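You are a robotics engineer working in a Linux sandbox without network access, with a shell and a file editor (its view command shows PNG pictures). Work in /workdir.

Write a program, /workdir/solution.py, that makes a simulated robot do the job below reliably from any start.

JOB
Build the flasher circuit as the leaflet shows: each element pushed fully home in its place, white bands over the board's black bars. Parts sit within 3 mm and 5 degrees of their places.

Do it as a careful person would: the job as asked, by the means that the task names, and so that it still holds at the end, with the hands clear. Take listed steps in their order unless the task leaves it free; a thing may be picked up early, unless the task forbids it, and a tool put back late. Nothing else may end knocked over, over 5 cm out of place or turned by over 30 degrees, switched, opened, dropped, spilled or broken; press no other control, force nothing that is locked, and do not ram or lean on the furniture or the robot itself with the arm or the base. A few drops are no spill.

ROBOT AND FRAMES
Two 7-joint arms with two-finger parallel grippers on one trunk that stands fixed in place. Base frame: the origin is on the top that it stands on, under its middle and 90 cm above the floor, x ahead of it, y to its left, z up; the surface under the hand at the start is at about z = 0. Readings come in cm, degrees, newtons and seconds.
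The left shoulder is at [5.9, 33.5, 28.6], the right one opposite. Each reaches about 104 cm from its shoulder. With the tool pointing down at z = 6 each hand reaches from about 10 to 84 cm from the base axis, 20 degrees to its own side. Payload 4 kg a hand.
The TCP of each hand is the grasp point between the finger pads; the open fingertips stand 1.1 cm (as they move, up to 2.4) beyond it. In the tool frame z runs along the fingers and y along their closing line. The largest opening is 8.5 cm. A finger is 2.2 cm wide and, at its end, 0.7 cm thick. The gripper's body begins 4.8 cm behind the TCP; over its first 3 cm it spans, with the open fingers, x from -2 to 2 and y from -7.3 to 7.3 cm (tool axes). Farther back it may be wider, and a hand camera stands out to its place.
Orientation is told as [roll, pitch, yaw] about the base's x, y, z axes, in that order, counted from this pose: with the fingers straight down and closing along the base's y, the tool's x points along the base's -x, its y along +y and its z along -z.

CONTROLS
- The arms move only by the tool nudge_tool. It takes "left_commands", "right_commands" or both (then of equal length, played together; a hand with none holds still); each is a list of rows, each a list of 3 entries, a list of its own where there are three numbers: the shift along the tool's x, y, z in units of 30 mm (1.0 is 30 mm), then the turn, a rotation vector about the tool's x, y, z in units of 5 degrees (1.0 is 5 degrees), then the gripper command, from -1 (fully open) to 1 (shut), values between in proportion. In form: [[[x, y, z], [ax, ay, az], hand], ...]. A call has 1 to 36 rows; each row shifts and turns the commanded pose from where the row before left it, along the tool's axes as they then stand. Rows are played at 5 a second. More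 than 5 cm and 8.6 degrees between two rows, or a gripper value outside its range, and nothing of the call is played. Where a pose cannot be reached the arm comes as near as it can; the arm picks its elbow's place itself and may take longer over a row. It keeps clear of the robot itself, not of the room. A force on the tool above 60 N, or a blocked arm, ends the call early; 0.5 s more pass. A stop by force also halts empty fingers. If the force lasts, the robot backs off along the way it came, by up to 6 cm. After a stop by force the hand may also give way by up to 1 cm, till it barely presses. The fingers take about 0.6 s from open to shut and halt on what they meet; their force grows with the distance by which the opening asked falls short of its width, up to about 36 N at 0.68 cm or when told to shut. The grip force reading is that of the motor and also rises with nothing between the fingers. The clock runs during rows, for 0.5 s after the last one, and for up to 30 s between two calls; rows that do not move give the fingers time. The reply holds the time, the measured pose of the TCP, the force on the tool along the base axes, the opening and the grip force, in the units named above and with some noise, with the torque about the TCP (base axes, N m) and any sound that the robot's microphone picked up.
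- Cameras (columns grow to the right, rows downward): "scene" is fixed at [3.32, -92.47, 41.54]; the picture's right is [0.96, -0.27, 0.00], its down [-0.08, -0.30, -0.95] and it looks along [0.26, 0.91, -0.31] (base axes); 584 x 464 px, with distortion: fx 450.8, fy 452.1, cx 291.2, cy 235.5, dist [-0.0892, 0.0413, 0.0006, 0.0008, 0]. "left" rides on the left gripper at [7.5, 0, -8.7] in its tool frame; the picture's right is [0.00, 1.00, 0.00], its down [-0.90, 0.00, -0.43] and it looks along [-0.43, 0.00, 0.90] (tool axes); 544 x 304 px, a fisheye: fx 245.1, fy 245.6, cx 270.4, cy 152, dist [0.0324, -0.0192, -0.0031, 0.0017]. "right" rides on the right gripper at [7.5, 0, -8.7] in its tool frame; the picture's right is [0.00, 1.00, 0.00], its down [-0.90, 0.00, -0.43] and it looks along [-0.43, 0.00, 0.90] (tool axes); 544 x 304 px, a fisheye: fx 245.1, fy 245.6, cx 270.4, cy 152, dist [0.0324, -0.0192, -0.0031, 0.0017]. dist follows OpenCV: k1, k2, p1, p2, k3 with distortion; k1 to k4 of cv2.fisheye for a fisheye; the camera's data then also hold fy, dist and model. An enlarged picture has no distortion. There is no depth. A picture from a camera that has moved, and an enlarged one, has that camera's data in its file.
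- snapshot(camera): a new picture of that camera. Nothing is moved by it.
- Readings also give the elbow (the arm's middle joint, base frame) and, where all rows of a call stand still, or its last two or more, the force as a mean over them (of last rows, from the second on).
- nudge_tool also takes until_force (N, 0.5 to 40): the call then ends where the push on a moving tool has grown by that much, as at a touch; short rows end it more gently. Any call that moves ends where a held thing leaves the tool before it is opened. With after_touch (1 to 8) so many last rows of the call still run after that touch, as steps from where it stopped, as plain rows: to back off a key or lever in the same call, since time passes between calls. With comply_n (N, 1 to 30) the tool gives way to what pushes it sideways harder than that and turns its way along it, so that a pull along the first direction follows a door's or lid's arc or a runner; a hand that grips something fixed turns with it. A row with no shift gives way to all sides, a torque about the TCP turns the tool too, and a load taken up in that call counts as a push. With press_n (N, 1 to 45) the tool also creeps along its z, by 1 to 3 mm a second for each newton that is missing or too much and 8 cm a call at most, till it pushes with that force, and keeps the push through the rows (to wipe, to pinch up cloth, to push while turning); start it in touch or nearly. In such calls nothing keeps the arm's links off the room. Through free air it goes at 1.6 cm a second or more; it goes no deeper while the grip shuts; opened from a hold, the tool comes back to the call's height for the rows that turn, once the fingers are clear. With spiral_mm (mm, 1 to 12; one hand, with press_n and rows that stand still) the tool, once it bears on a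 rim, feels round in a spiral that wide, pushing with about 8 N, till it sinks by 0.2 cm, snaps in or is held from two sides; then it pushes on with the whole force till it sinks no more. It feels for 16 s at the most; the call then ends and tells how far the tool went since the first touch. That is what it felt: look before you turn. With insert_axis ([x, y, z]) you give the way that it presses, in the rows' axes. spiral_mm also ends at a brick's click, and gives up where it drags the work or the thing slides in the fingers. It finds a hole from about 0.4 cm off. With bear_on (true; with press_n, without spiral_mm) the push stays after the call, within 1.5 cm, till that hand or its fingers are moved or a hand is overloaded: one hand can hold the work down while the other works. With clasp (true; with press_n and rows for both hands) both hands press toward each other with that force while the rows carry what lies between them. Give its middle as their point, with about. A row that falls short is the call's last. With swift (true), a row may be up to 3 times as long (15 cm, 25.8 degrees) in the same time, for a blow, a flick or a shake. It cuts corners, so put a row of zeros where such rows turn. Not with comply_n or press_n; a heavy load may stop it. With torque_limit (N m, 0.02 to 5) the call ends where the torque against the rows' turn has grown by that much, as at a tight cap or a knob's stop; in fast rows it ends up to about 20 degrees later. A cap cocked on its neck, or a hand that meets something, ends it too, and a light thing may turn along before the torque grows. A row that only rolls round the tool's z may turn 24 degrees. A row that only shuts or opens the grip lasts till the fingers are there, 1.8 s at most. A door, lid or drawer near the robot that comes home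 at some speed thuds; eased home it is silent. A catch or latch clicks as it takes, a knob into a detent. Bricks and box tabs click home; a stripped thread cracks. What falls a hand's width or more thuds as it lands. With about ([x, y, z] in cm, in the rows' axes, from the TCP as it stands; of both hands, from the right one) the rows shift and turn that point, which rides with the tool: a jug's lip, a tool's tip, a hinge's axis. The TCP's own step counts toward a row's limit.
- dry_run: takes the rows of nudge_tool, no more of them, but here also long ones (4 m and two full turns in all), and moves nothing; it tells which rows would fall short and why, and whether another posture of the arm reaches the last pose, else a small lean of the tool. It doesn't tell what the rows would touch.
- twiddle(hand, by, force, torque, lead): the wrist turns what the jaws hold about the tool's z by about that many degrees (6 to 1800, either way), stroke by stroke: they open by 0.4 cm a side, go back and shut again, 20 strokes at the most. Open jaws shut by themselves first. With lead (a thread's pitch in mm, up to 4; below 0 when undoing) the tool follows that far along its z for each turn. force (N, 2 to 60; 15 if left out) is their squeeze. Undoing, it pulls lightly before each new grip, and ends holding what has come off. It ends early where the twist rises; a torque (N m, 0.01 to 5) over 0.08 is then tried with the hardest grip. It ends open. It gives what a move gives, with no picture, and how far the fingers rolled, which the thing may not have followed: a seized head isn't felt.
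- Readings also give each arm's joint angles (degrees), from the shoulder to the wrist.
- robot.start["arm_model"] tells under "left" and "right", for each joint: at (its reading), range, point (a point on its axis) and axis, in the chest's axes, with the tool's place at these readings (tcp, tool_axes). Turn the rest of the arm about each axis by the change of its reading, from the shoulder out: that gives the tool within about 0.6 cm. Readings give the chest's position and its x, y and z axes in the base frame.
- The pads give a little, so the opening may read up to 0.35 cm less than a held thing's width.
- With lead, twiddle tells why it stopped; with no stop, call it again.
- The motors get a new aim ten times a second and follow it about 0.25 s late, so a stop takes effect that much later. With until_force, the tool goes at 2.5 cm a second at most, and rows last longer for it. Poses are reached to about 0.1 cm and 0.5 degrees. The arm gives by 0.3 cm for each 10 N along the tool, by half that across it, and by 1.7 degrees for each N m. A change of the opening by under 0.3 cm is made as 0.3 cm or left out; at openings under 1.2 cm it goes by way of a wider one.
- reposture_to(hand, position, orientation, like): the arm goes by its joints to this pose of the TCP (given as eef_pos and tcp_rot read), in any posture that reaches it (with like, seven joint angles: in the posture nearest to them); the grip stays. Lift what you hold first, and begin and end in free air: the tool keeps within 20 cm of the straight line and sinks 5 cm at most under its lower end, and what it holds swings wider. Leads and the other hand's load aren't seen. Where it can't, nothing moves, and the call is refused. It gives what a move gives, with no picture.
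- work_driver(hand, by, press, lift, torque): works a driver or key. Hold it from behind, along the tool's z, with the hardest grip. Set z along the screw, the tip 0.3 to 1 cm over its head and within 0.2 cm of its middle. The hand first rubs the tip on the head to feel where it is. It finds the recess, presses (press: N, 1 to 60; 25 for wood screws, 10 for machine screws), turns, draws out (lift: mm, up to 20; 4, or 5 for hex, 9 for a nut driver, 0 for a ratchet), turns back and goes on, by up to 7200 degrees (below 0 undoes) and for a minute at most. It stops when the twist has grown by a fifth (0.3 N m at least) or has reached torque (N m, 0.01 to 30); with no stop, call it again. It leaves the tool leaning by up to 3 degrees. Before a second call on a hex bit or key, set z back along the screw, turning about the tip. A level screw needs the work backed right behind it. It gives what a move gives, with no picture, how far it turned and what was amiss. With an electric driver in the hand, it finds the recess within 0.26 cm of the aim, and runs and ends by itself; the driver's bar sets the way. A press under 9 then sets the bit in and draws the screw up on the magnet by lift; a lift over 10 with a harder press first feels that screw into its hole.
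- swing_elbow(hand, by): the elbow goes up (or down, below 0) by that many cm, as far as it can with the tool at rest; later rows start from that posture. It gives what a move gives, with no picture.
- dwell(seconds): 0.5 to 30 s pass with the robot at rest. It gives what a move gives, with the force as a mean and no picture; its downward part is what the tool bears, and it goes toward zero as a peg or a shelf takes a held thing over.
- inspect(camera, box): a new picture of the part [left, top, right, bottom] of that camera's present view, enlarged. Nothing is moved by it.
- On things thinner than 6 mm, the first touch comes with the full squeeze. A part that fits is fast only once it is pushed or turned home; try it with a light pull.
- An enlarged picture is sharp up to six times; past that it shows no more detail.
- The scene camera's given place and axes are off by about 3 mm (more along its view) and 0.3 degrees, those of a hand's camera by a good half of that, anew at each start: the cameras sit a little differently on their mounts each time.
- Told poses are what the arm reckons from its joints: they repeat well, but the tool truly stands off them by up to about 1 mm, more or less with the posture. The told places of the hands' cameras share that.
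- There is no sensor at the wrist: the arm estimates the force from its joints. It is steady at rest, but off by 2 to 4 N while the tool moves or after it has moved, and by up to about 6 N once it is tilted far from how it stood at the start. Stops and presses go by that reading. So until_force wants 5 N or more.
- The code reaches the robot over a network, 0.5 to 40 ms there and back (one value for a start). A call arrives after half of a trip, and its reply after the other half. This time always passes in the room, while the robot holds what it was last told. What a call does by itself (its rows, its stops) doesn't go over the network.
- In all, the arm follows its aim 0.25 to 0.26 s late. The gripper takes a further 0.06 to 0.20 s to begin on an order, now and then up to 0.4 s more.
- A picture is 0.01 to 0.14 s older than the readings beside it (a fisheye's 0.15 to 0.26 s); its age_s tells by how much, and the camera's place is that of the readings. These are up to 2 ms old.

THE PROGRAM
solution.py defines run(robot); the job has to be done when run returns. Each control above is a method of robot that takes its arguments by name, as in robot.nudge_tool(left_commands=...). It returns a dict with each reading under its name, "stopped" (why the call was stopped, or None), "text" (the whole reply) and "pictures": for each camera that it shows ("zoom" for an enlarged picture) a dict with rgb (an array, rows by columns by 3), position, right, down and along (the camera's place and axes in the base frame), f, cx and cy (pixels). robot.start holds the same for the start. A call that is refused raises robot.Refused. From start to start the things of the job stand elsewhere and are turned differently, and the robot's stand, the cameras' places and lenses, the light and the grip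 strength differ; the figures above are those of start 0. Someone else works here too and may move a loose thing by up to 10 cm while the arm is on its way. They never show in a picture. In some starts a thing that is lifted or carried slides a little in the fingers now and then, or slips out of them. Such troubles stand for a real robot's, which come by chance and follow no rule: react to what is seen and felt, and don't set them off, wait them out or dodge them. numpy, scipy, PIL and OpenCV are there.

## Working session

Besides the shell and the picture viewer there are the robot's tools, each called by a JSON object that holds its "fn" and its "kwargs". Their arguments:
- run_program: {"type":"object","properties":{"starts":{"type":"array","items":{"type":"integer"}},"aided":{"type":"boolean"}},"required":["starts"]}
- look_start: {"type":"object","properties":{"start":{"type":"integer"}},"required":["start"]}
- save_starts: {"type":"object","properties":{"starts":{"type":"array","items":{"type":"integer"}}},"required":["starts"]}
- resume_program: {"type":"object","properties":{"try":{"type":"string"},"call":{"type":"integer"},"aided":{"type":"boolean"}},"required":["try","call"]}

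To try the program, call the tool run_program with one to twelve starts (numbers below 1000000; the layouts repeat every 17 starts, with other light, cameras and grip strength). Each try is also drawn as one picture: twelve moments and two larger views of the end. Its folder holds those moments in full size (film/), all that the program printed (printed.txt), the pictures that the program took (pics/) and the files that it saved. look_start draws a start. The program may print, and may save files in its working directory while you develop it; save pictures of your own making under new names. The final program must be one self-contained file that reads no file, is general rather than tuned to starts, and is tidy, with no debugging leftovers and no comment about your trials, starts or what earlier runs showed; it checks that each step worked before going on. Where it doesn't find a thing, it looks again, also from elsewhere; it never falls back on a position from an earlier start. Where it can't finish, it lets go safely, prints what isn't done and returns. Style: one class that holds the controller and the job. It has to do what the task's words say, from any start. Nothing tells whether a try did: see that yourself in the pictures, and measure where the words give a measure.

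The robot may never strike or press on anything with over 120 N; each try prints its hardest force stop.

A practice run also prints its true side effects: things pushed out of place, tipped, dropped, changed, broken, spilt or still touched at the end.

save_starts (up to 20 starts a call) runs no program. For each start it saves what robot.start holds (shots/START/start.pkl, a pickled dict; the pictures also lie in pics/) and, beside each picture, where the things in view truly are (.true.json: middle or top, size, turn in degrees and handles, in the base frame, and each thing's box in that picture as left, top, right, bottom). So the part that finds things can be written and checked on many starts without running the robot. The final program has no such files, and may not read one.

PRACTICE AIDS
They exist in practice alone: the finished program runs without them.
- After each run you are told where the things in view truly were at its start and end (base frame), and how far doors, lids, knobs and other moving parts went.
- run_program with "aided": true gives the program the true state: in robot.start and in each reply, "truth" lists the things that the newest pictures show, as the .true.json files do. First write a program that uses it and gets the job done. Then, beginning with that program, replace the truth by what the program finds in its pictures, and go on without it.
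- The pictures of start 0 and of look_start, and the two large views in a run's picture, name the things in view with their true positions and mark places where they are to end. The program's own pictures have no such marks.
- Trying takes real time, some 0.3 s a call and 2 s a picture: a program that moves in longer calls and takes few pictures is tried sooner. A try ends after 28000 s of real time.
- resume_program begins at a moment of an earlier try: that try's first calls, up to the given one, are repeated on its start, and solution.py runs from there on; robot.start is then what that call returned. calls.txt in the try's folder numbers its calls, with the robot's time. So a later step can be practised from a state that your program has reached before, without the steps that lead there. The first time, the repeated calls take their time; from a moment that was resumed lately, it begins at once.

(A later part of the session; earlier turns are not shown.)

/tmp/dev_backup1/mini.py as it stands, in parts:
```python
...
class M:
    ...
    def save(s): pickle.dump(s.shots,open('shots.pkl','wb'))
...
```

View /workdir/runs/034_start340006/film.png

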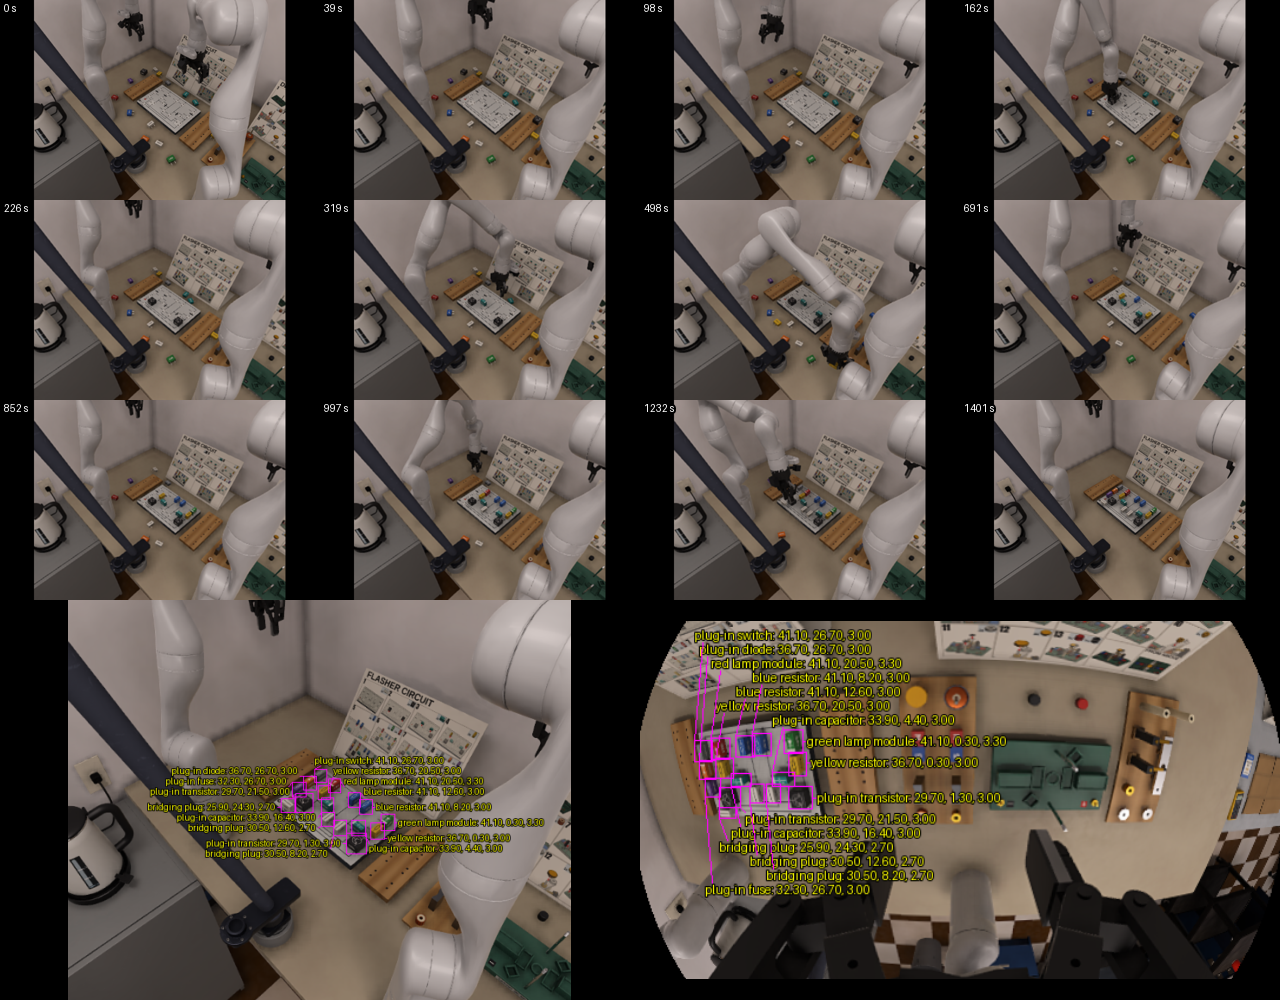

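```bash
cd /workdir/runs; cp ../solution.py ../dev/final_034.py; for d in 034_*; do echo "== $d"; cat $d/printed.txt; grep -i -E "leant|stopped|thud" $d/calls.txt | head -5; done; ls 034_start340006 034_start340006/film
```

```text
== 034_start340000
The left hand missed the green lamp and tries again.
== 034_start340002
== 034_start340004
== 034_start340006
The left hand missed the capacitor and tries again.
The blue resistor slipped out of the right hand and is looked for.
The diode slipped out of the right hand and is looked for.
== 034_start340008
== 034_start340009
== 034_start340010
== 034_start340012
The left hand missed the yellow resistor and tries again.
== 034_start340013
== 034_start340014
== 034_start340015
== 034_start340016
034_start340006:
calls.txt
film
film.png
pics
printed.txt
solution.py

034_start340006/film:
00_0s.png
01_39s.png
02_98s.png
03_162s.png
04_226s.png
05_319s.png
06_498s.png
07_691s.png
08_852s.png
09_997s.png
10_1232s.png
11_1401s.png
```

{"fn": "run_program", "kwargs": {"starts": [561001,561003,561005,561007,561011,561008,561009,561012,561013,561014,561015,561006], "aided": false}}

```text
start 561001: the program ran to its end; ended at 1247 s after 746 calls; force stops 0; side effects: none; picture: runs/035_start561001/film.png
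truly, at the start (base frame, cm): plug-in transistor middle [57.7, 22.1, 2.0], turned -31.0 degrees; plug-in transistor middle [46.0, -33.4, 2.5], turned 4.0 degrees; plug-in capacitor middle [28.4, 31.7, 0.9], turned -154.0 degrees; plug-in capacitor middle [49.0, -19.3, 0.9], turned 104.0 degrees; yellow resistor middle [49.9, -7.9, 0.9], turned -52.0 degrees; yellow resistor middle [57.2, -36.6, 0.9], turned -165.0 degrees; blue resistor middle [15.6, -2.5, 0.9], turned -106.0 degrees; blue resistor middle [19.7, -9.7, 0.9], turned -2.0 degrees; red lamp module middle [14.4, 24.9, 0.9], turned 100.0 degrees; green lamp module middle [11.0, -14.7, 0.9], turned -52.0 degrees; bridging plug middle [20.7, -21.6, 0.9], turned -107.0 degrees; bridging plug middle [39.8, -33.9, 2.2], turned 4.0 degrees; bridging plug middle [15.4, 3.7, 0.9], turned 28.0 degrees; plug-in fuse middle [48.7, 27.7, 0.9], turned -89.0 degrees; plug-in diode middle [11.5, -22.4, 0.9], turned -84.0 degrees; plug-in switch middle [48.9, 0.9, 0.9], turned -6.0 degrees
truly, at the end (base frame, cm): plug-in transistor middle [29.7, 1.5, 3.0], turned -90.0 degrees; plug-in transistor middle [29.7, -18.7, 3.0], turned -90.0 degrees; plug-in capacitor middle [33.9, -3.6, 3.0], turned -90.0 degrees; plug-in capacitor middle [33.9, -15.6, 3.0], turned 90.0 degrees; yellow resistor middle [36.7, -19.7, 3.0], turned 0.0 degrees; yellow resistor middle [36.7, 0.5, 3.0], turned 0.0 degrees; blue resistor middle [41.1, -11.8, 3.0], turned 0.0 degrees; blue resistor middle [41.1, -7.4, 3.0], turned 180.0 degrees; red lamp module middle [41.1, 0.5, 3.3], turned 180.0 degrees; green lamp module middle [41.1, -19.7, 3.3], turned 180.0 degrees; bridging plug middle [25.9, 4.3, 2.7], turned 90.0 degrees; bridging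 plug middle [30.5, -7.4, 2.7], turned 0.0 degrees; bridging plug middle [30.5, -11.8, 2.7], turned 0.0 degrees; plug-in fuse middle [32.3, 6.7, 3.0], turned 180.0 degrees; plug-in diode middle [36.7, 6.7, 3.0], turned 0.0 degrees; plug-in switch middle [41.1, 6.7, 3.0], turned 180.0 degrees

start 561003: the program ran to its end; ended at 1401 s after 868 calls; force stops 0; side effects: none; picture: runs/035_start561003/film.png
truly, at the start (base frame, cm): plug-in transistor middle [47.4, 32.2, 2.0], turned 75.0 degrees; plug-in transistor middle [17.6, -27.7, 2.0], turned -171.0 degrees; plug-in capacitor middle [44.2, 25.5, 0.9], turned 37.0 degrees; plug-in capacitor middle [33.1, -27.1, 2.5], turned 0.0 degrees; yellow resistor middle [15.0, 28.4, 0.9], turned 44.0 degrees; yellow resistor middle [18.4, -35.0, 0.9], turned 96.0 degrees; blue resistor middle [16.9, 0.4, 0.9], turned 104.0 degrees; blue resistor middle [53.3, -35.5, 0.9], turned 10.0 degrees; red lamp module middle [12.8, 15.8, 0.9], turned 38.0 degrees; green lamp module middle [42.9, -36.7, 0.9], turned 86.0 degrees; bridging plug middle [15.5, -19.5, 0.9], turned -72.0 degrees; bridging plug middle [34.2, -36.4, 0.9], turned -176.0 degrees; bridging plug middle [28.5, 27.4, 0.9], turned 168.0 degrees; plug-in fuse middle [39.1, 13.8, 2.5], turned 2.0 degrees; plug-in diode middle [17.2, -6.9, 0.9], turned -127.0 degrees; plug-in switch middle [45.3, 14.0, 2.5], turned 1.0 degrees
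truly, at the end (base frame, cm): plug-in transistor middle [29.7, 1.5, 3.0], turned -90.0 degrees; plug-in transistor middle [29.7, -18.7, 3.0], turned -90.0 degrees; plug-in capacitor middle [33.9, -3.6, 3.0], turned -90.0 degrees; plug-in capacitor middle [33.9, -15.6, 3.0], turned 90.0 degrees; yellow resistor middle [36.7, 0.5, 3.0], turned 180.0 degrees; yellow resistor middle [36.7, -19.7, 3.0], turned 0.0 degrees; blue resistor middle [41.1, -11.8, 3.0], turned 0.0 degrees; blue resistor middle [41.1, -7.4, 3.0], turned 0.0 degrees; red lamp module middle [41.1, 0.5, 3.3], turned 180.0 degrees; green lamp module middle [41.1, -19.7, 3.3], turned 180.0 degrees; bridging plug middle [25.9, 4.3, 2.7], turned 90.0 degrees; bridging plug middle [30.5, -7.4, 2.7], turned 0.0 degrees; bridging plug middle [30.5, -11.8, 2.7], turned 0.0 degrees; plug-in fuse middle [32.3, 6.7, 3.0], turned 0.0 degrees; plug-in diode middle [36.7, 6.7, 3.0], turned 0.0 degrees; plug-in switch middle [41.1, 6.7, 3.0], turned 0.0 degrees

start 561005: the program ran to its end; ended at 1471 s after 866 calls; force stops 0; side effects: none; picture: runs/035_start561005/film.png
truly, at the start (base frame, cm): plug-in transistor middle [45.5, 34.3, 2.5], turned 0.0 degrees; plug-in transistor middle [56.3, -16.6, 2.0], turned 93.0 degrees; plug-in capacitor middle [39.5, 39.1, 0.9], turned 160.0 degrees; plug-in capacitor middle [29.6, -21.7, 0.9], turned -173.0 degrees; yellow resistor middle [11.7, 24.8, 0.9], turned 26.0 degrees; yellow resistor middle [48.7, 17.1, 0.9], turned 119.0 degrees; blue resistor middle [14.7, 31.3, 0.9], turned 85.0 degrees; blue resistor middle [50.7, 1.1, 0.9], turned -94.0 degrees; red lamp module middle [38.5, 47.2, 0.9], turned -136.0 degrees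; green lamp module middle [17.6, -20.3, 0.9], turned -74.0 degrees; bridging plug middle [16.4, 3.0, 0.9], turned -63.0 degrees; bridging plug middle [44.9, -22.2, 0.9], turned -172.0 degrees; bridging plug middle [32.4, 39.7, 0.9], turned -36.0 degrees; plug-in fuse middle [50.3, 23.8, 0.9], turned 174.0 degrees; plug-in diode middle [50.2, -4.4, 0.9], turned -81.0 degrees; plug-in switch middle [57.0, 39.8, 0.9], turned 108.0 degrees
truly, at the end (base frame, cm): plug-in transistor middle [29.7, -3.7, 3.0], turned -90.0 degrees; plug-in transistor middle [29.7, 16.5, 3.0], turned -90.0 degrees; plug-in capacitor middle [33.9, 11.4, 3.0], turned -90.0 degrees; plug-in capacitor middle [33.9, -0.6, 3.0], turned 90.0 degrees; yellow resistor middle [36.7, -4.7, 3.0], turned 0.0 degrees; yellow resistor middle [36.7, 15.5, 3.0], turned 180.0 degrees; blue resistor middle [41.1, 3.2, 3.0], turned 0.0 degrees; blue resistor middle [41.1, 7.6, 3.0], turned 180.0 degrees; red lamp module middle [41.1, 15.5, 3.3], turned 180.0 degrees; green lamp module middle [41.1, -4.7, 3.3], turned 180.0 degrees; bridging plug middle [25.9, 19.3, 2.7], turned 90.0 degrees; bridging plug middle [30.5, 7.6, 2.7], turned 180.0 degrees; bridging plug middle [30.5, 3.2, 2.7], turned 180.0 degrees; plug-in fuse middle [32.3, 21.7, 3.0], turned 180.0 degrees; plug-in diode middle [36.7, 21.7, 3.0], turned 0.0 degrees; plug-in switch middle [41.1, 21.7, 3.0], turned 180.0 degrees
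The right hand missed the blue resistor and tries again.

start 561007: the program ran to its end; ended at 1297 s after 760 calls; force stops 0; side effects: none; picture: runs/035_start561007/film.png
truly, at the start (base frame, cm): plug-in transistor middle [23.2, 28.5, 2.0], turned -68.0 degrees; plug-in transistor middle [45.5, -32.3, 2.5], turned 0.0 degrees; plug-in capacitor middle [54.4, 24.6, 0.9], turned 106.0 degrees; plug-in capacitor middle [17.2, -33.3, 0.9], turned 143.0 degrees; yellow resistor middle [19.7, 21.8, 0.9], turned 13.0 degrees; yellow resistor middle [19.6, -5.7, 0.9], turned 27.0 degrees; blue resistor middle [49.0, -4.3, 0.9], turned 83.0 degrees; blue resistor middle [37.1, -37.2, 0.9], turned -2.0 degrees; red lamp module middle [12.5, 9.4, 0.9], turned -151.0 degrees; green lamp module middle [49.7, -20.4, 0.9], turned 65.0 degrees; bridging plug middle [11.4, -11.4, 0.9], turned 52.0 degrees; bridging plug middle [54.9, -33.9, 0.9], turned 28.0 degrees; bridging plug middle [37.6, 27.4, 0.9], turned -49.0 degrees; plug-in fuse middle [13.3, -5.3, 0.9], turned 95.0 degrees; plug-in diode middle [49.7, -12.8, 0.9], turned 19.0 degrees; plug-in switch middle [17.1, 1.4, 0.9], turned -64.0 degrees
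truly, at the end (base frame, cm): plug-in transistor middle [29.7, -18.7, 3.0], turned -90.0 degrees; plug-in transistor middle [29.7, 1.5, 3.0], turned -90.0 degrees; plug-in capacitor middle [33.9, -3.6, 3.0], turned -90.0 degrees; plug-in capacitor middle [33.9, -15.6, 3.0], turned 90.0 degrees; yellow resistor middle [36.7, -19.7, 3.0], turned 0.0 degrees; yellow resistor middle [36.7, 0.5, 3.0], turned 180.0 degrees; blue resistor middle [41.1, -7.4, 3.0], turned 0.0 degrees; blue resistor middle [41.1, -11.8, 3.0], turned 0.0 degrees; red lamp module middle [41.1, 0.5, 3.3], turned 180.0 degrees; green lamp module middle [41.1, -19.7, 3.3], turned 180.0 degrees; bridging plug middle [25.9, 4.3, 2.7], turned 90.0 degrees; bridging plug middle [30.5, -7.4, 2.7], turned 0.0 degrees; bridging plug middle [30.5, -11.8, 2.7], turned 180.0 degrees; plug-in fuse middle [32.3, 6.7, 3.0], turned 180.0 degrees; plug-in diode middle [36.7, 6.7, 3.0], turned 0.0 degrees; plug-in switch middle [41.1, 6.7, 3.0], turned 0.0 degrees
The right hand missed the yellow resistor and tries again.

start 561011: the program ran to its end; ended at 1199 s after 737 calls; force stops 0; side effects: none; picture: runs/035_start561011/film.png
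truly, at the start (base frame, cm): plug-in transistor middle [54.5, 34.5, 2.0], turned -61.0 degrees; plug-in transistor middle [45.5, -17.3, 2.5], turned 0.0 degrees; plug-in capacitor middle [49.8, 47.4, 0.9], turned 166.0 degrees; plug-in capacitor middle [55.2, -24.3, 0.9], turned -26.0 degrees; yellow resistor middle [21.8, 41.8, 0.9], turned 128.0 degrees; yellow resistor middle [13.8, -1.0, 0.9], turned 36.0 degrees; blue resistor middle [17.6, 15.4, 0.9], turned -116.0 degrees; blue resistor middle [35.7, -23.1, 0.9], turned 47.0 degrees; red lamp module middle [33.2, 41.0, 0.9], turned 75.0 degrees; green lamp module middle [58.9, -17.6, 0.9], turned -172.0 degrees; bridging plug middle [17.1, -9.0, 0.9], turned 10.0 degrees; bridging plug middle [48.9, -6.2, 0.9], turned -50.0 degrees; bridging plug middle [9.0, 23.8, 0.9], turned -78.0 degrees; plug-in fuse middle [49.6, 24.3, 0.9], turned -21.0 degrees; plug-in diode middle [26.4, -21.7, 0.9], turned 11.0 degrees; plug-in switch middle [45.5, 29.1, 2.5], turned 0.0 degrees
truly, at the end (base frame, cm): plug-in transistor middle [29.7, 16.5, 3.0], turned -90.0 degrees; plug-in transistor middle [29.7, -3.7, 3.0], turned -90.0 degrees; plug-in capacitor middle [33.9, 11.4, 3.0], turned -90.0 degrees; plug-in capacitor middle [33.9, -0.6, 3.0], turned 90.0 degrees; yellow resistor middle [36.7, -4.7, 3.0], turned 180.0 degrees; yellow resistor middle [36.7, 15.5, 3.0], turned 180.0 degrees; blue resistor middle [41.1, 7.6, 3.0], turned 0.0 degrees; blue resistor middle [41.1, 3.2, 3.0], turned 0.0 degrees; red lamp module middle [41.1, 15.5, 3.3], turned 180.0 degrees; green lamp module middle [41.1, -4.7, 3.3], turned 180.0 degrees; bridging plug middle [30.5, 3.2, 2.7], turned 180.0 degrees; bridging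 plug middle [30.5, 7.6, 2.7], turned 0.0 degrees; bridging plug middle [25.9, 19.3, 2.7], turned 90.0 degrees; plug-in fuse middle [32.3, 21.7, 3.0], turned 180.0 degrees; plug-in diode middle [36.7, 21.7, 3.0], turned 0.0 degrees; plug-in switch middle [41.1, 21.7, 3.0], turned 0.0 degrees

start 561008: the program ran to its end; ended at 1272 s after 782 calls; force stops 0; side effects: none; picture: runs/035_start561008/film.png
truly, at the start (base frame, cm): plug-in transistor middle [39.1, 50.4, 2.0], turned 166.0 degrees; plug-in transistor middle [43.6, -17.1, 1.9], turned -14.0 degrees; plug-in capacitor middle [48.4, 11.5, 0.9], turned -7.0 degrees; plug-in capacitor middle [58.6, -18.9, 0.9], turned 142.0 degrees; yellow resistor middle [54.8, 47.2, 0.9], turned -100.0 degrees; yellow resistor middle [48.9, -0.9, 0.9], turned 92.0 degrees; blue resistor middle [53.3, 40.5, 0.9], turned -33.0 degrees; blue resistor middle [11.9, -3.2, 0.9], turned -102.0 degrees; red lamp module middle [49.1, 22.3, 0.9], turned -94.0 degrees; green lamp module middle [34.5, -16.7, 0.9], turned -97.0 degrees; bridging plug middle [14.0, 11.0, 0.9], turned -159.0 degrees; bridging plug middle [11.8, -11.2, 0.9], turned 134.0 degrees; bridging plug middle [21.7, 34.3, 0.9], turned -81.0 degrees; plug-in fuse middle [15.4, 36.8, 0.9], turned -17.0 degrees; plug-in diode middle [39.3, -7.1, 2.5], turned 0.0 degrees; plug-in switch middle [32.7, 50.0, 0.9], turned 78.0 degrees
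truly, at the end (base frame, cm): plug-in transistor middle [29.7, 21.5, 3.0], turned -90.0 degrees; plug-in transistor middle [29.7, 1.3, 3.0], turned -90.0 degrees; plug-in capacitor middle [33.9, 4.4, 3.0], turned 90.0 degrees; plug-in capacitor middle [33.9, 16.4, 3.0], turned -90.0 degrees; yellow resistor middle [36.7, 20.6, 3.0], turned 180.0 degrees; yellow resistor middle [36.7, 0.4, 3.0], turned 180.0 degrees; blue resistor middle [41.1, 12.6, 3.0], turned 180.0 degrees; blue resistor middle [41.1, 8.2, 3.0], turned 0.0 degrees; red lamp module middle [41.1, 20.6, 3.3], turned 180.0 degrees; green lamp module middle [41.1, 0.4, 3.3], turned 180.0 degrees; bridging plug middle [30.5, 8.2, 2.7], turned 0.0 degrees; bridging plug middle [25.9, 24.3, 2.7], turned 90.0 degrees; bridging plug middle [30.5, 12.6, 2.7], turned 180.0 degrees; plug-in fuse middle [32.3, 26.7, 3.0], turned 180.0 degrees; plug-in diode middle [36.7, 26.7, 3.0], turned 0.0 degrees; plug-in switch middle [41.1, 26.7, 3.0], turned 0.0 degrees

start 561009: the program ran to its end; ended at 1300 s after 778 calls; force stops 0; side effects: none; picture: runs/035_start561009/film.png
truly, at the start (base frame, cm): plug-in transistor middle [51.5, 12.3, 1.8], turned 89.0 degrees; plug-in transistor middle [54.4, -33.3, 2.0], turned 96.0 degrees; plug-in capacitor middle [14.3, 3.9, 0.9], turned 66.0 degrees; plug-in capacitor middle [49.6, -20.3, 0.9], turned 62.0 degrees; yellow resistor middle [40.2, 30.0, 0.9], turned 33.0 degrees; yellow resistor middle [16.2, -10.9, 0.9], turned -83.0 degrees; blue resistor middle [21.0, 7.8, 0.9], turned -63.0 degrees; blue resistor middle [41.8, -37.0, 0.9], turned -166.0 degrees; red lamp module middle [56.7, 25.3, 0.9], turned 173.0 degrees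; green lamp module middle [17.9, -36.6, 0.9], turned 32.0 degrees; bridging plug middle [17.3, -27.4, 0.9], turned -61.0 degrees; bridging plug middle [15.0, -17.8, 0.9], turned -116.0 degrees; bridging plug middle [14.3, 24.1, 0.9], turned -144.0 degrees; plug-in fuse middle [18.2, -5.1, 0.9], turned -101.0 degrees; plug-in diode middle [49.1, -10.2, 0.9], turned 146.0 degrees; plug-in switch middle [27.7, 31.2, 0.9], turned 107.0 degrees
truly, at the end (base frame, cm): plug-in transistor middle [29.7, -18.7, 3.0], turned -90.0 degrees; plug-in transistor middle [29.7, 1.5, 3.0], turned -90.0 degrees; plug-in capacitor middle [33.9, -15.6, 3.0], turned 90.0 degrees; plug-in capacitor middle [33.9, -3.6, 3.0], turned -90.0 degrees; yellow resistor middle [36.7, -19.7, 3.0], turned 0.0 degrees; yellow resistor middle [36.7, 0.5, 3.0], turned 180.0 degrees; blue resistor middle [41.1, -7.4, 3.0], turned 0.0 degrees; blue resistor middle [41.1, -11.8, 3.0], turned 0.0 degrees; red lamp module middle [41.1, 0.5, 3.3], turned 180.0 degrees; green lamp module middle [41.1, -19.7, 3.3], turned 180.0 degrees; bridging plug middle [30.5, -7.4, 2.7], turned 180.0 degrees; bridging plug middle [30.5, -11.8, 2.7], turned 180.0 degrees; bridging plug middle [25.9, 4.3, 2.7], turned 90.0 degrees; plug-in fuse middle [32.3, 6.7, 3.0], turned 180.0 degrees; plug-in diode middle [36.7, 6.7, 3.0], turned 0.0 degrees; plug-in switch middle [41.1, 6.7, 3.0], turned 0.0 degrees
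The left hand missed the yellow resistor and tries again.

start 561012: the program ran to its end; ended at 1365 s after 810 calls; force stops 0; side effects: none; picture: runs/035_start561012/film.png
truly, at the start (base frame, cm): plug-in transistor middle [47.1, 42.9, 2.3], turned 48.0 degrees; plug-in transistor middle [47.8, -13.5, 2.5], turned -1.0 degrees; plug-in capacitor middle [57.6, 42.9, 0.9], turned 179.0 degrees; plug-in capacitor middle [53.2, -12.6, 0.9], turned 47.0 degrees; yellow resistor middle [26.6, 45.8, 0.9], turned -31.0 degrees; yellow resistor middle [49.6, 6.7, 0.9], turned -118.0 degrees; blue resistor middle [7.1, 19.0, 0.9], turned 92.0 degrees; blue resistor middle [18.1, 20.8, 0.9], turned 2.0 degrees; red lamp module middle [37.6, 45.6, 0.9], turned -137.0 degrees; green lamp module middle [10.1, -10.3, 0.9], turned -152.0 degrees; bridging plug middle [16.5, -7.7, 0.9], turned 101.0 degrees; bridging plug middle [41.6, -13.3, 2.2], turned -1.0 degrees; bridging plug middle [49.7, 15.5, 0.9], turned 103.0 degrees; plug-in fuse middle [15.3, 41.8, 0.9], turned -87.0 degrees; plug-in diode middle [48.9, -0.5, 0.9], turned 62.0 degrees; plug-in switch middle [31.6, 44.3, 0.9], turned 33.0 degrees
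truly, at the end (base frame, cm): plug-in transistor middle [29.7, 1.3, 3.0], turned -90.0 degrees; plug-in transistor middle [29.7, 21.5, 3.0], turned -90.0 degrees; plug-in capacitor middle [33.9, 16.4, 3.0], turned -90.0 degrees; plug-in capacitor middle [33.9, 4.4, 3.0], turned 90.0 degrees; yellow resistor middle [36.7, 0.4, 3.0], turned 180.0 degrees; yellow resistor middle [36.7, 20.6, 3.0], turned 180.0 degrees; blue resistor middle [41.1, 8.2, 3.0], turned 0.0 degrees; blue resistor middle [41.1, 12.6, 3.0], turned 180.0 degrees; red lamp module middle [41.1, 20.6, 3.3], turned 180.0 degrees; green lamp module middle [41.1, 0.4, 3.3], turned 180.0 degrees; bridging plug middle [30.5, 8.2, 2.7], turned 0.0 degrees; bridging plug middle [30.5, 12.6, 2.7], turned 0.0 degrees; bridging plug middle [25.9, 24.3, 2.7], turned 90.0 degrees; plug-in fuse middle [32.3, 26.7, 3.0], turned 180.0 degrees; plug-in diode middle [36.7, 26.7, 3.0], turned 0.0 degrees; plug-in switch middle [41.1, 26.7, 3.0], turned 180.0 degrees
The right hand missed the capacitor and tries again.
The switch slipped out of the right hand and is looked for.

start 561013: the program ran to its end; ended at 1472 s after 849 calls; force stops 0; side effects: none; picture: runs/035_start561013/film.png
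truly, at the start (base frame, cm): plug-in transistor middle [23.3, 32.3, 2.0], turned -56.0 degrees; plug-in transistor middle [13.6, -19.0, 1.8], turned 38.0 degrees; plug-in capacitor middle [11.8, 24.6, 0.9], turned 71.0 degrees; plug-in capacitor middle [22.9, -31.9, 0.9], turned -9.0 degrees; yellow resistor middle [7.8, 14.9, 0.9], turned -74.0 degrees; yellow resistor middle [45.4, -4.8, 0.9], turned 101.0 degrees; blue resistor middle [11.8, 2.0, 0.9], turned -13.0 degrees; blue resistor middle [47.3, -25.4, 0.9], turned -2.0 degrees; red lamp module middle [12.0, -7.7, 0.9], turned 3.0 degrees; green lamp module middle [54.5, -30.0, 0.9], turned 152.0 degrees; bridging plug middle [45.0, -13.5, 0.9], turned 101.0 degrees; bridging plug middle [31.8, -31.3, 0.9], turned 70.0 degrees; bridging plug middle [42.7, 32.9, 0.9], turned -32.0 degrees; plug-in fuse middle [14.6, 8.8, 0.9], turned 107.0 degrees; plug-in diode middle [44.2, 2.1, 0.9], turned 143.0 degrees; plug-in switch middle [44.5, 13.3, 0.9], turned -27.0 degrees
truly, at the end (base frame, cm): plug-in transistor middle [24.7, 6.5, 3.0], turned -90.0 degrees; plug-in transistor middle [24.7, -13.7, 3.0], turned -90.0 degrees; plug-in capacitor middle [28.9, -10.6, 3.0], turned 90.0 degrees; plug-in capacitor middle [28.9, 1.4, 3.0], turned -90.0 degrees; yellow resistor middle [31.7, 5.6, 3.0], turned 0.0 degrees; yellow resistor middle [31.7, -14.6, 3.0], turned -180.0 degrees; blue resistor middle [36.1, -2.4, 3.0], turned 0.0 degrees; blue resistor middle [36.1, -6.8, 3.0], turned 0.0 degrees; red lamp module middle [36.1, 5.6, 3.3], turned -180.0 degrees; green lamp module middle [36.1, -14.6, 3.3], turned -180.0 degrees; bridging plug middle [20.9, 9.3, 2.7], turned 90.0 degrees; bridging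 plug middle [25.5, -6.8, 2.7], turned -180.0 degrees; bridging plug middle [25.5, -2.4, 2.7], turned -180.0 degrees; plug-in fuse middle [27.3, 11.7, 3.0], turned 0.0 degrees; plug-in diode middle [31.7, 11.7, 3.0], turned 0.0 degrees; plug-in switch middle [36.1, 11.7, 3.0], turned 0.0 degrees
The blue resistor slipped out of the left hand and is looked for.

start 561014: the program ran to its end; ended at 1363 s after 797 calls; force stops 0; side effects: none; picture: runs/035_start561014/film.png
truly, at the start (base frame, cm): plug-in transistor middle [19.5, 39.7, 2.0], turned 76.0 degrees; plug-in transistor middle [49.6, 13.8, 2.0], turned 128.0 degrees; plug-in capacitor middle [34.5, 49.9, 0.9], turned 172.0 degrees; plug-in capacitor middle [10.8, 12.0, 0.9], turned -108.0 degrees; yellow resistor middle [12.3, 23.1, 0.9], turned -124.0 degrees; yellow resistor middle [55.0, -13.2, 0.9], turned -68.0 degrees; blue resistor middle [48.8, 46.5, 0.9], turned -90.0 degrees; blue resistor middle [13.5, -9.0, 0.9], turned -160.0 degrees; red lamp module middle [48.9, 21.1, 0.9], turned -126.0 degrees; green lamp module middle [49.2, -2.5, 0.9], turned 50.0 degrees; bridging plug middle [41.1, -17.2, 0.9], turned -155.0 degrees; bridging plug middle [37.7, -3.7, 1.4], turned 0.0 degrees; bridging plug middle [19.4, 8.0, 0.9], turned 145.0 degrees; plug-in fuse middle [18.9, 26.8, 0.9], turned 75.0 degrees; plug-in diode middle [48.4, 4.2, 0.9], turned -89.0 degrees; plug-in switch middle [48.7, 30.0, 0.9], turned 82.0 degrees
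truly, at the end (base frame, cm): plug-in transistor middle [29.7, 1.3, 3.0], turned -90.0 degrees; plug-in transistor middle [29.7, 21.5, 3.0], turned -90.0 degrees; plug-in capacitor middle [33.9, 16.4, 3.0], turned -90.0 degrees; plug-in capacitor middle [33.9, 4.4, 3.0], turned 90.0 degrees; yellow resistor middle [36.7, 0.4, 3.0], turned 0.0 degrees; yellow resistor middle [36.7, 20.6, 3.0], turned -180.0 degrees; blue resistor middle [41.1, 8.2, 3.0], turned -180.0 degrees; blue resistor middle [41.1, 12.6, 3.0], turned -180.0 degrees; red lamp module middle [41.1, 20.6, 3.3], turned -180.0 degrees; green lamp module middle [41.1, 0.4, 3.3], turned -180.0 degrees; bridging plug middle [30.5, 12.6, 2.7], turned -180.0 degrees; bridging plug middle [30.5, 8.2, 2.7], turned 0.0 degrees; bridging plug middle [25.9, 24.3, 2.7], turned 90.0 degrees; plug-in fuse middle [32.3, 26.7, 3.0], turned -180.0 degrees; plug-in diode middle [36.7, 26.7, 3.0], turned 0.0 degrees; plug-in switch middle [41.1, 26.7, 3.0], turned -180.0 degrees

start 561015: the program ran to its end; ended at 1250 s after 757 calls; force stops 0; side effects: none; picture: runs/035_start561015/film.png
truly, at the start (base frame, cm): plug-in transistor middle [54.5, 24.7, 2.0], turned 28.0 degrees; plug-in transistor middle [27.2, -37.1, 2.2], turned -161.0 degrees; plug-in capacitor middle [51.0, 11.6, 0.9], turned -25.0 degrees; plug-in capacitor middle [15.2, -11.6, 0.9], turned -101.0 degrees; yellow resistor middle [34.2, 24.3, 0.9], turned -101.0 degrees; yellow resistor middle [49.7, -3.9, 0.9], turned 119.0 degrees; blue resistor middle [14.6, 0.1, 0.9], turned -173.0 degrees; blue resistor middle [35.2, -36.8, 0.9], turned -21.0 degrees; red lamp module middle [28.9, 30.2, 0.9],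 turned 44.0 degrees; green lamp module middle [19.4, -18.6, 0.9], turned -22.0 degrees; bridging plug middle [52.5, -31.6, 0.9], turned -87.0 degrees; bridging plug middle [50.9, -23.3, 0.9], turned -88.0 degrees; bridging plug middle [20.1, 4.4, 0.9], turned 108.0 degrees; plug-in fuse middle [16.4, 12.1, 0.9], turned -40.0 degrees; plug-in diode middle [38.2, -26.9, 2.5], turned -1.0 degrees; plug-in switch middle [42.2, 27.4, 0.9], turned -113.0 degrees
truly, at the end (base frame, cm): plug-in transistor middle [29.7, 1.5, 3.0], turned -90.0 degrees; plug-in transistor middle [29.7, -18.7, 3.0], turned -90.0 degrees; plug-in capacitor middle [33.9, -15.6, 3.0], turned 90.0 degrees; plug-in capacitor middle [33.9, -3.6, 3.0], turned -90.0 degrees; yellow resistor middle [36.7, 0.5, 3.0], turned -180.0 degrees; yellow resistor middle [36.7, -19.7, 3.0], turned 0.0 degrees; blue resistor middle [41.1, -7.4, 3.0], turned 0.0 degrees; blue resistor middle [41.1, -11.8, 3.0], turned 0.0 degrees; red lamp module middle [41.1, 0.5, 3.3], turned -180.0 degrees; green lamp module middle [41.1, -19.7, 3.3], turned -180.0 degrees; bridging plug middle [30.5, -7.4, 2.7], turned 0.0 degrees; bridging plug middle [30.5, -11.8, 2.7], turned -180.0 degrees; bridging plug middle [25.9, 4.3, 2.7], turned 90.0 degrees; plug-in fuse middle [32.3, 6.7, 3.0], turned 0.0 degrees; plug-in diode middle [36.7, 6.7, 3.0], turned 0.0 degrees; plug-in switch middle [41.1, 6.7, 3.0], turned -180.0 degrees

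start 561006: the program ran to its end; ended at 1315 s after 797 calls; force stops 0; side effects: none; picture: runs/035_start561006/film.png
truly, at the start (base frame, cm): plug-in transistor middle [45.0, 46.6, 2.0], turned -74.0 degrees; plug-in transistor middle [45.5, -12.3, 2.5], turned 0.0 degrees; plug-in capacitor middle [50.2, 14.0, 0.9], turned 6.0 degrees; plug-in capacitor middle [49.7, 4.7, 0.9], turned -116.0 degrees; yellow resistor middle [52.6, 38.7, 0.9], turned -170.0 degrees; yellow resistor middle [37.4, -16.6, 0.9], turned 93.0 degrees; blue resistor middle [16.9, 25.4, 0.9], turned -133.0 degrees; blue resistor middle [57.2, -16.4, 0.9], turned -102.0 degrees; red lamp module middle [17.7, 41.7, 0.9], turned -72.0 degrees; green lamp module middle [12.7, -10.4, 0.9], turned 164.0 degrees; bridging plug middle [15.2, 0.0, 0.9], turned -76.0 degrees; bridging plug middle [19.6, 11.0, 0.9], turned 179.0 degrees; bridging plug middle [53.3, 44.9, 0.9], turned 80.0 degrees; plug-in fuse middle [34.5, 47.3, 0.9], turned -101.0 degrees; plug-in diode middle [12.0, 6.8, 0.9], turned -77.0 degrees; plug-in switch middle [49.4, 28.7, 0.9], turned 79.0 degrees
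truly, at the end (base frame, cm): plug-in transistor middle [29.7, 1.3, 3.0], turned -90.0 degrees; plug-in transistor middle [29.7, 21.5, 3.0], turned -90.0 degrees; plug-in capacitor middle [33.9, 16.4, 3.0], turned -90.0 degrees; plug-in capacitor middle [33.9, 4.4, 3.0], turned 90.0 degrees; yellow resistor middle [36.7, 20.5, 3.0], turned 180.0 degrees; yellow resistor middle [36.7, 0.3, 3.0], turned 0.0 degrees; blue resistor middle [41.1, 8.2, 3.0], turned 0.0 degrees; blue resistor middle [41.1, 12.6, 3.0], turned 0.0 degrees; red lamp module middle [41.1, 20.5, 3.3], turned 180.0 degrees; green lamp module middle [41.1, 0.3, 3.3], turned 180.0 degrees; bridging plug middle [30.5, 12.6, 2.7], turned 0.0 degrees; bridging plug middle [25.9, 24.3, 2.7], turned 90.0 degrees; bridging plug middle [30.5, 8.2, 2.7], turned 180.0 degrees; plug-in fuse middle [32.3, 26.7, 3.0], turned 180.0 degrees; plug-in diode middle [36.7, 26.7, 3.0], turned 0.0 degrees; plug-in switch middle [41.1, 26.7, 3.0], turned 180.0 degrees
The left hand missed the transistor and tries again.
```

```bash
cd /workdir/runs; head -c 900 034_start340006/calls.txt; echo; grep -l -i leant 03*/*.txt | head; python3 -c "print([s%17 for s in [561001, 561003, 561005, 561007, 561011, 561008, 561009, 561012, 561013, 561014, 561015, 561006]])"
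```

```text
1 6.0 s nudge_tool
2 7.5 s nudge_tool
3 7.5 s inspect
4 9.9 s nudge_tool
5 9.9 s inspect
6 13.5 s nudge_tool
7 13.5 s inspect
8 17.1 s nudge_tool
9 17.1 s inspect
10 19.9 s reposture_to
11 21.0 s nudge_tool
12 21.0 s inspect
13 21.0 s inspect
14 23.0 s nudge_tool
15 23.0 s inspect
16 23.0 s inspect
17 25.4 s nudge_tool
18 25.4 s inspect
19 25.4 s inspect
20 27.1 s nudge_tool
21 27.1 s inspect
22 27.1 s inspect
23 29.4 s nudge_tool
24 29.5 s inspect
25 29.5 s inspect
26 31.4 s nudge_tool
27 31.4 s inspect
28 31.4 s inspect
29 33.8 s nudge_tool
30 33.8 s inspect
31 33.8 s inspect
32 35.8 s nudge_tool
33 35.8 s inspect
34 35.8 s inspect
35 39.0 s nudge_tool
36 44.9 s nudge_tool
37 44.9 s inspect
38 52.7 s nudge_tool
39 53.8 s nudge_tool
40 53.8 s inspect
41 57.4 s nudge_tool
42 57.4 s inspect
43 59.7 s nudge_tool
44 59.7 s inspect
45 59.7 s inspect
46 64.0 s reposture_to
47 68.2 s reposture
033_start49/log.txt
[1, 3, 5, 7, 11, 8, 9, 12, 13, 14, 15, 6]
```

```bash
cd /workdir/runs; for d in 034_* 035_*; do cmp -s $d/solution.py ../solution.py || echo "differs $d"; done; cat 034_*/printed.txt 035_*/printed.txt | sed -E 's/.*(missed|slipped|met something|Not done|not home|did not go).*/\1/' | sort | uniq -c; grep -l slipped 034_*/printed.txt 035_*/printed.txt | wc -l; grep -c '^class ' ../solution.py; grep -n -i -E 'open\(|pickle|truth|trial|debug|TODO|import os|\.json' ../solution.py; grep -n '#' ../solution.py | cut -c1-150; ls 035_start561012/pics/*.png | tail -6
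python3 - <<'EOF'
import glob
from PIL import Image
p=sorted(glob.glob('/workdir/runs/035_start561012/pics/*.png'),key=lambda s:int(s.split('/')[-1].split('_')[0]))[-6:]
ims=[Image.open(x).convert('RGB') for x in p]
print([i.size for i in ims])
W=620
sheet=Image.new('RGB',(2*W,W))
for k,i in enumerate((ims[1],ims[4])):
    i=i.copy(); i.thumbnail((W,W)); sheet.paste(i,(k*W,0))
sheet.save('/tmp/end_check.png')
EOF
```

```text
      8 missed
      4 slipped
3
1
27:HOVER = 8.0  # how far from an element a hand begins to come straight at it
28:TOUCH, EASE, PUSHES = 8.0, 18.0, (33.0, 44.0)  # newtons: to feel, to ease pins in and to push them home
29:GIVE = 0.044  # cm by which the arm gives for each newton
30:ROUNDS, GOES = 3, 12  # rounds over all places, and goes at one place in each
31:HARD = 8.0  # the cost of a grasp from which it is better to slide the element out first
32:FAIR = {"link": 0.38, "switch": 0.45}  # a fair agreement for elements that stand out little from the board
34:# The kit. Places are listed in the leaflet's order: kind, x, y and the turn of the element in degrees.
62:# Colours beside the board's white, as logarithms: red over green, blue over green, brightness.
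207:    # ---- readings and kinematics ----
282:    # ---- the robot's shape and the room ----
394:    # ---- moving ----
577:    # ---- pictures ----
663:    # ---- the board ----
796:    # ---- colours ----
889:    # ---- fitting boxes to pictures ----
1126:    # ---- what stands on the table ----
1262:    # ---- looking round ----
1344:    # ---- picking up ----
1557:    # ---- putting down ----
1628:    # ---- sliding out of corners ----
1686:    # ---- passing from hand to hand ----
1758:    # ---- plugging in ----
1957:    # ---- the job ----
035_start561012/pics/856_zoom.png
035_start561012/pics/858_zoom.png
035_start561012/pics/860_zoom.png
035_start561012/pics/862_zoom.png
035_start561012/pics/864_zoom.png
035_start561012/pics/866_zoom.png
[(544, 544), (544, 544), (544, 544), (544, 544), (544, 544), (544, 544)]
```

View /tmp/end_check.png

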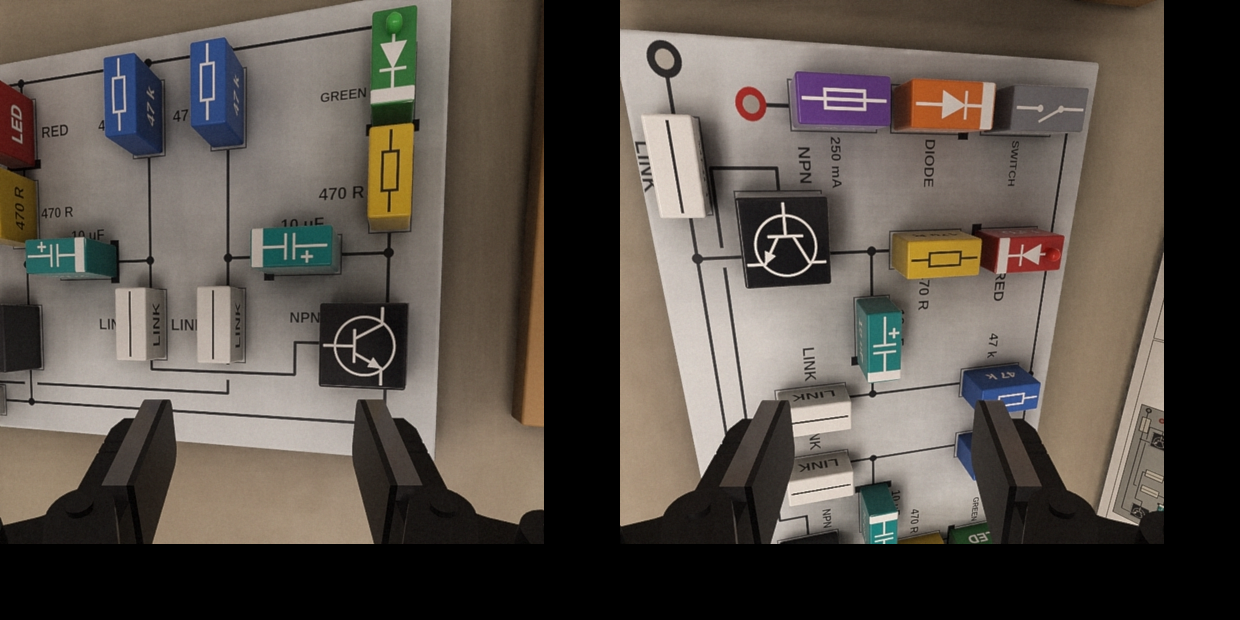

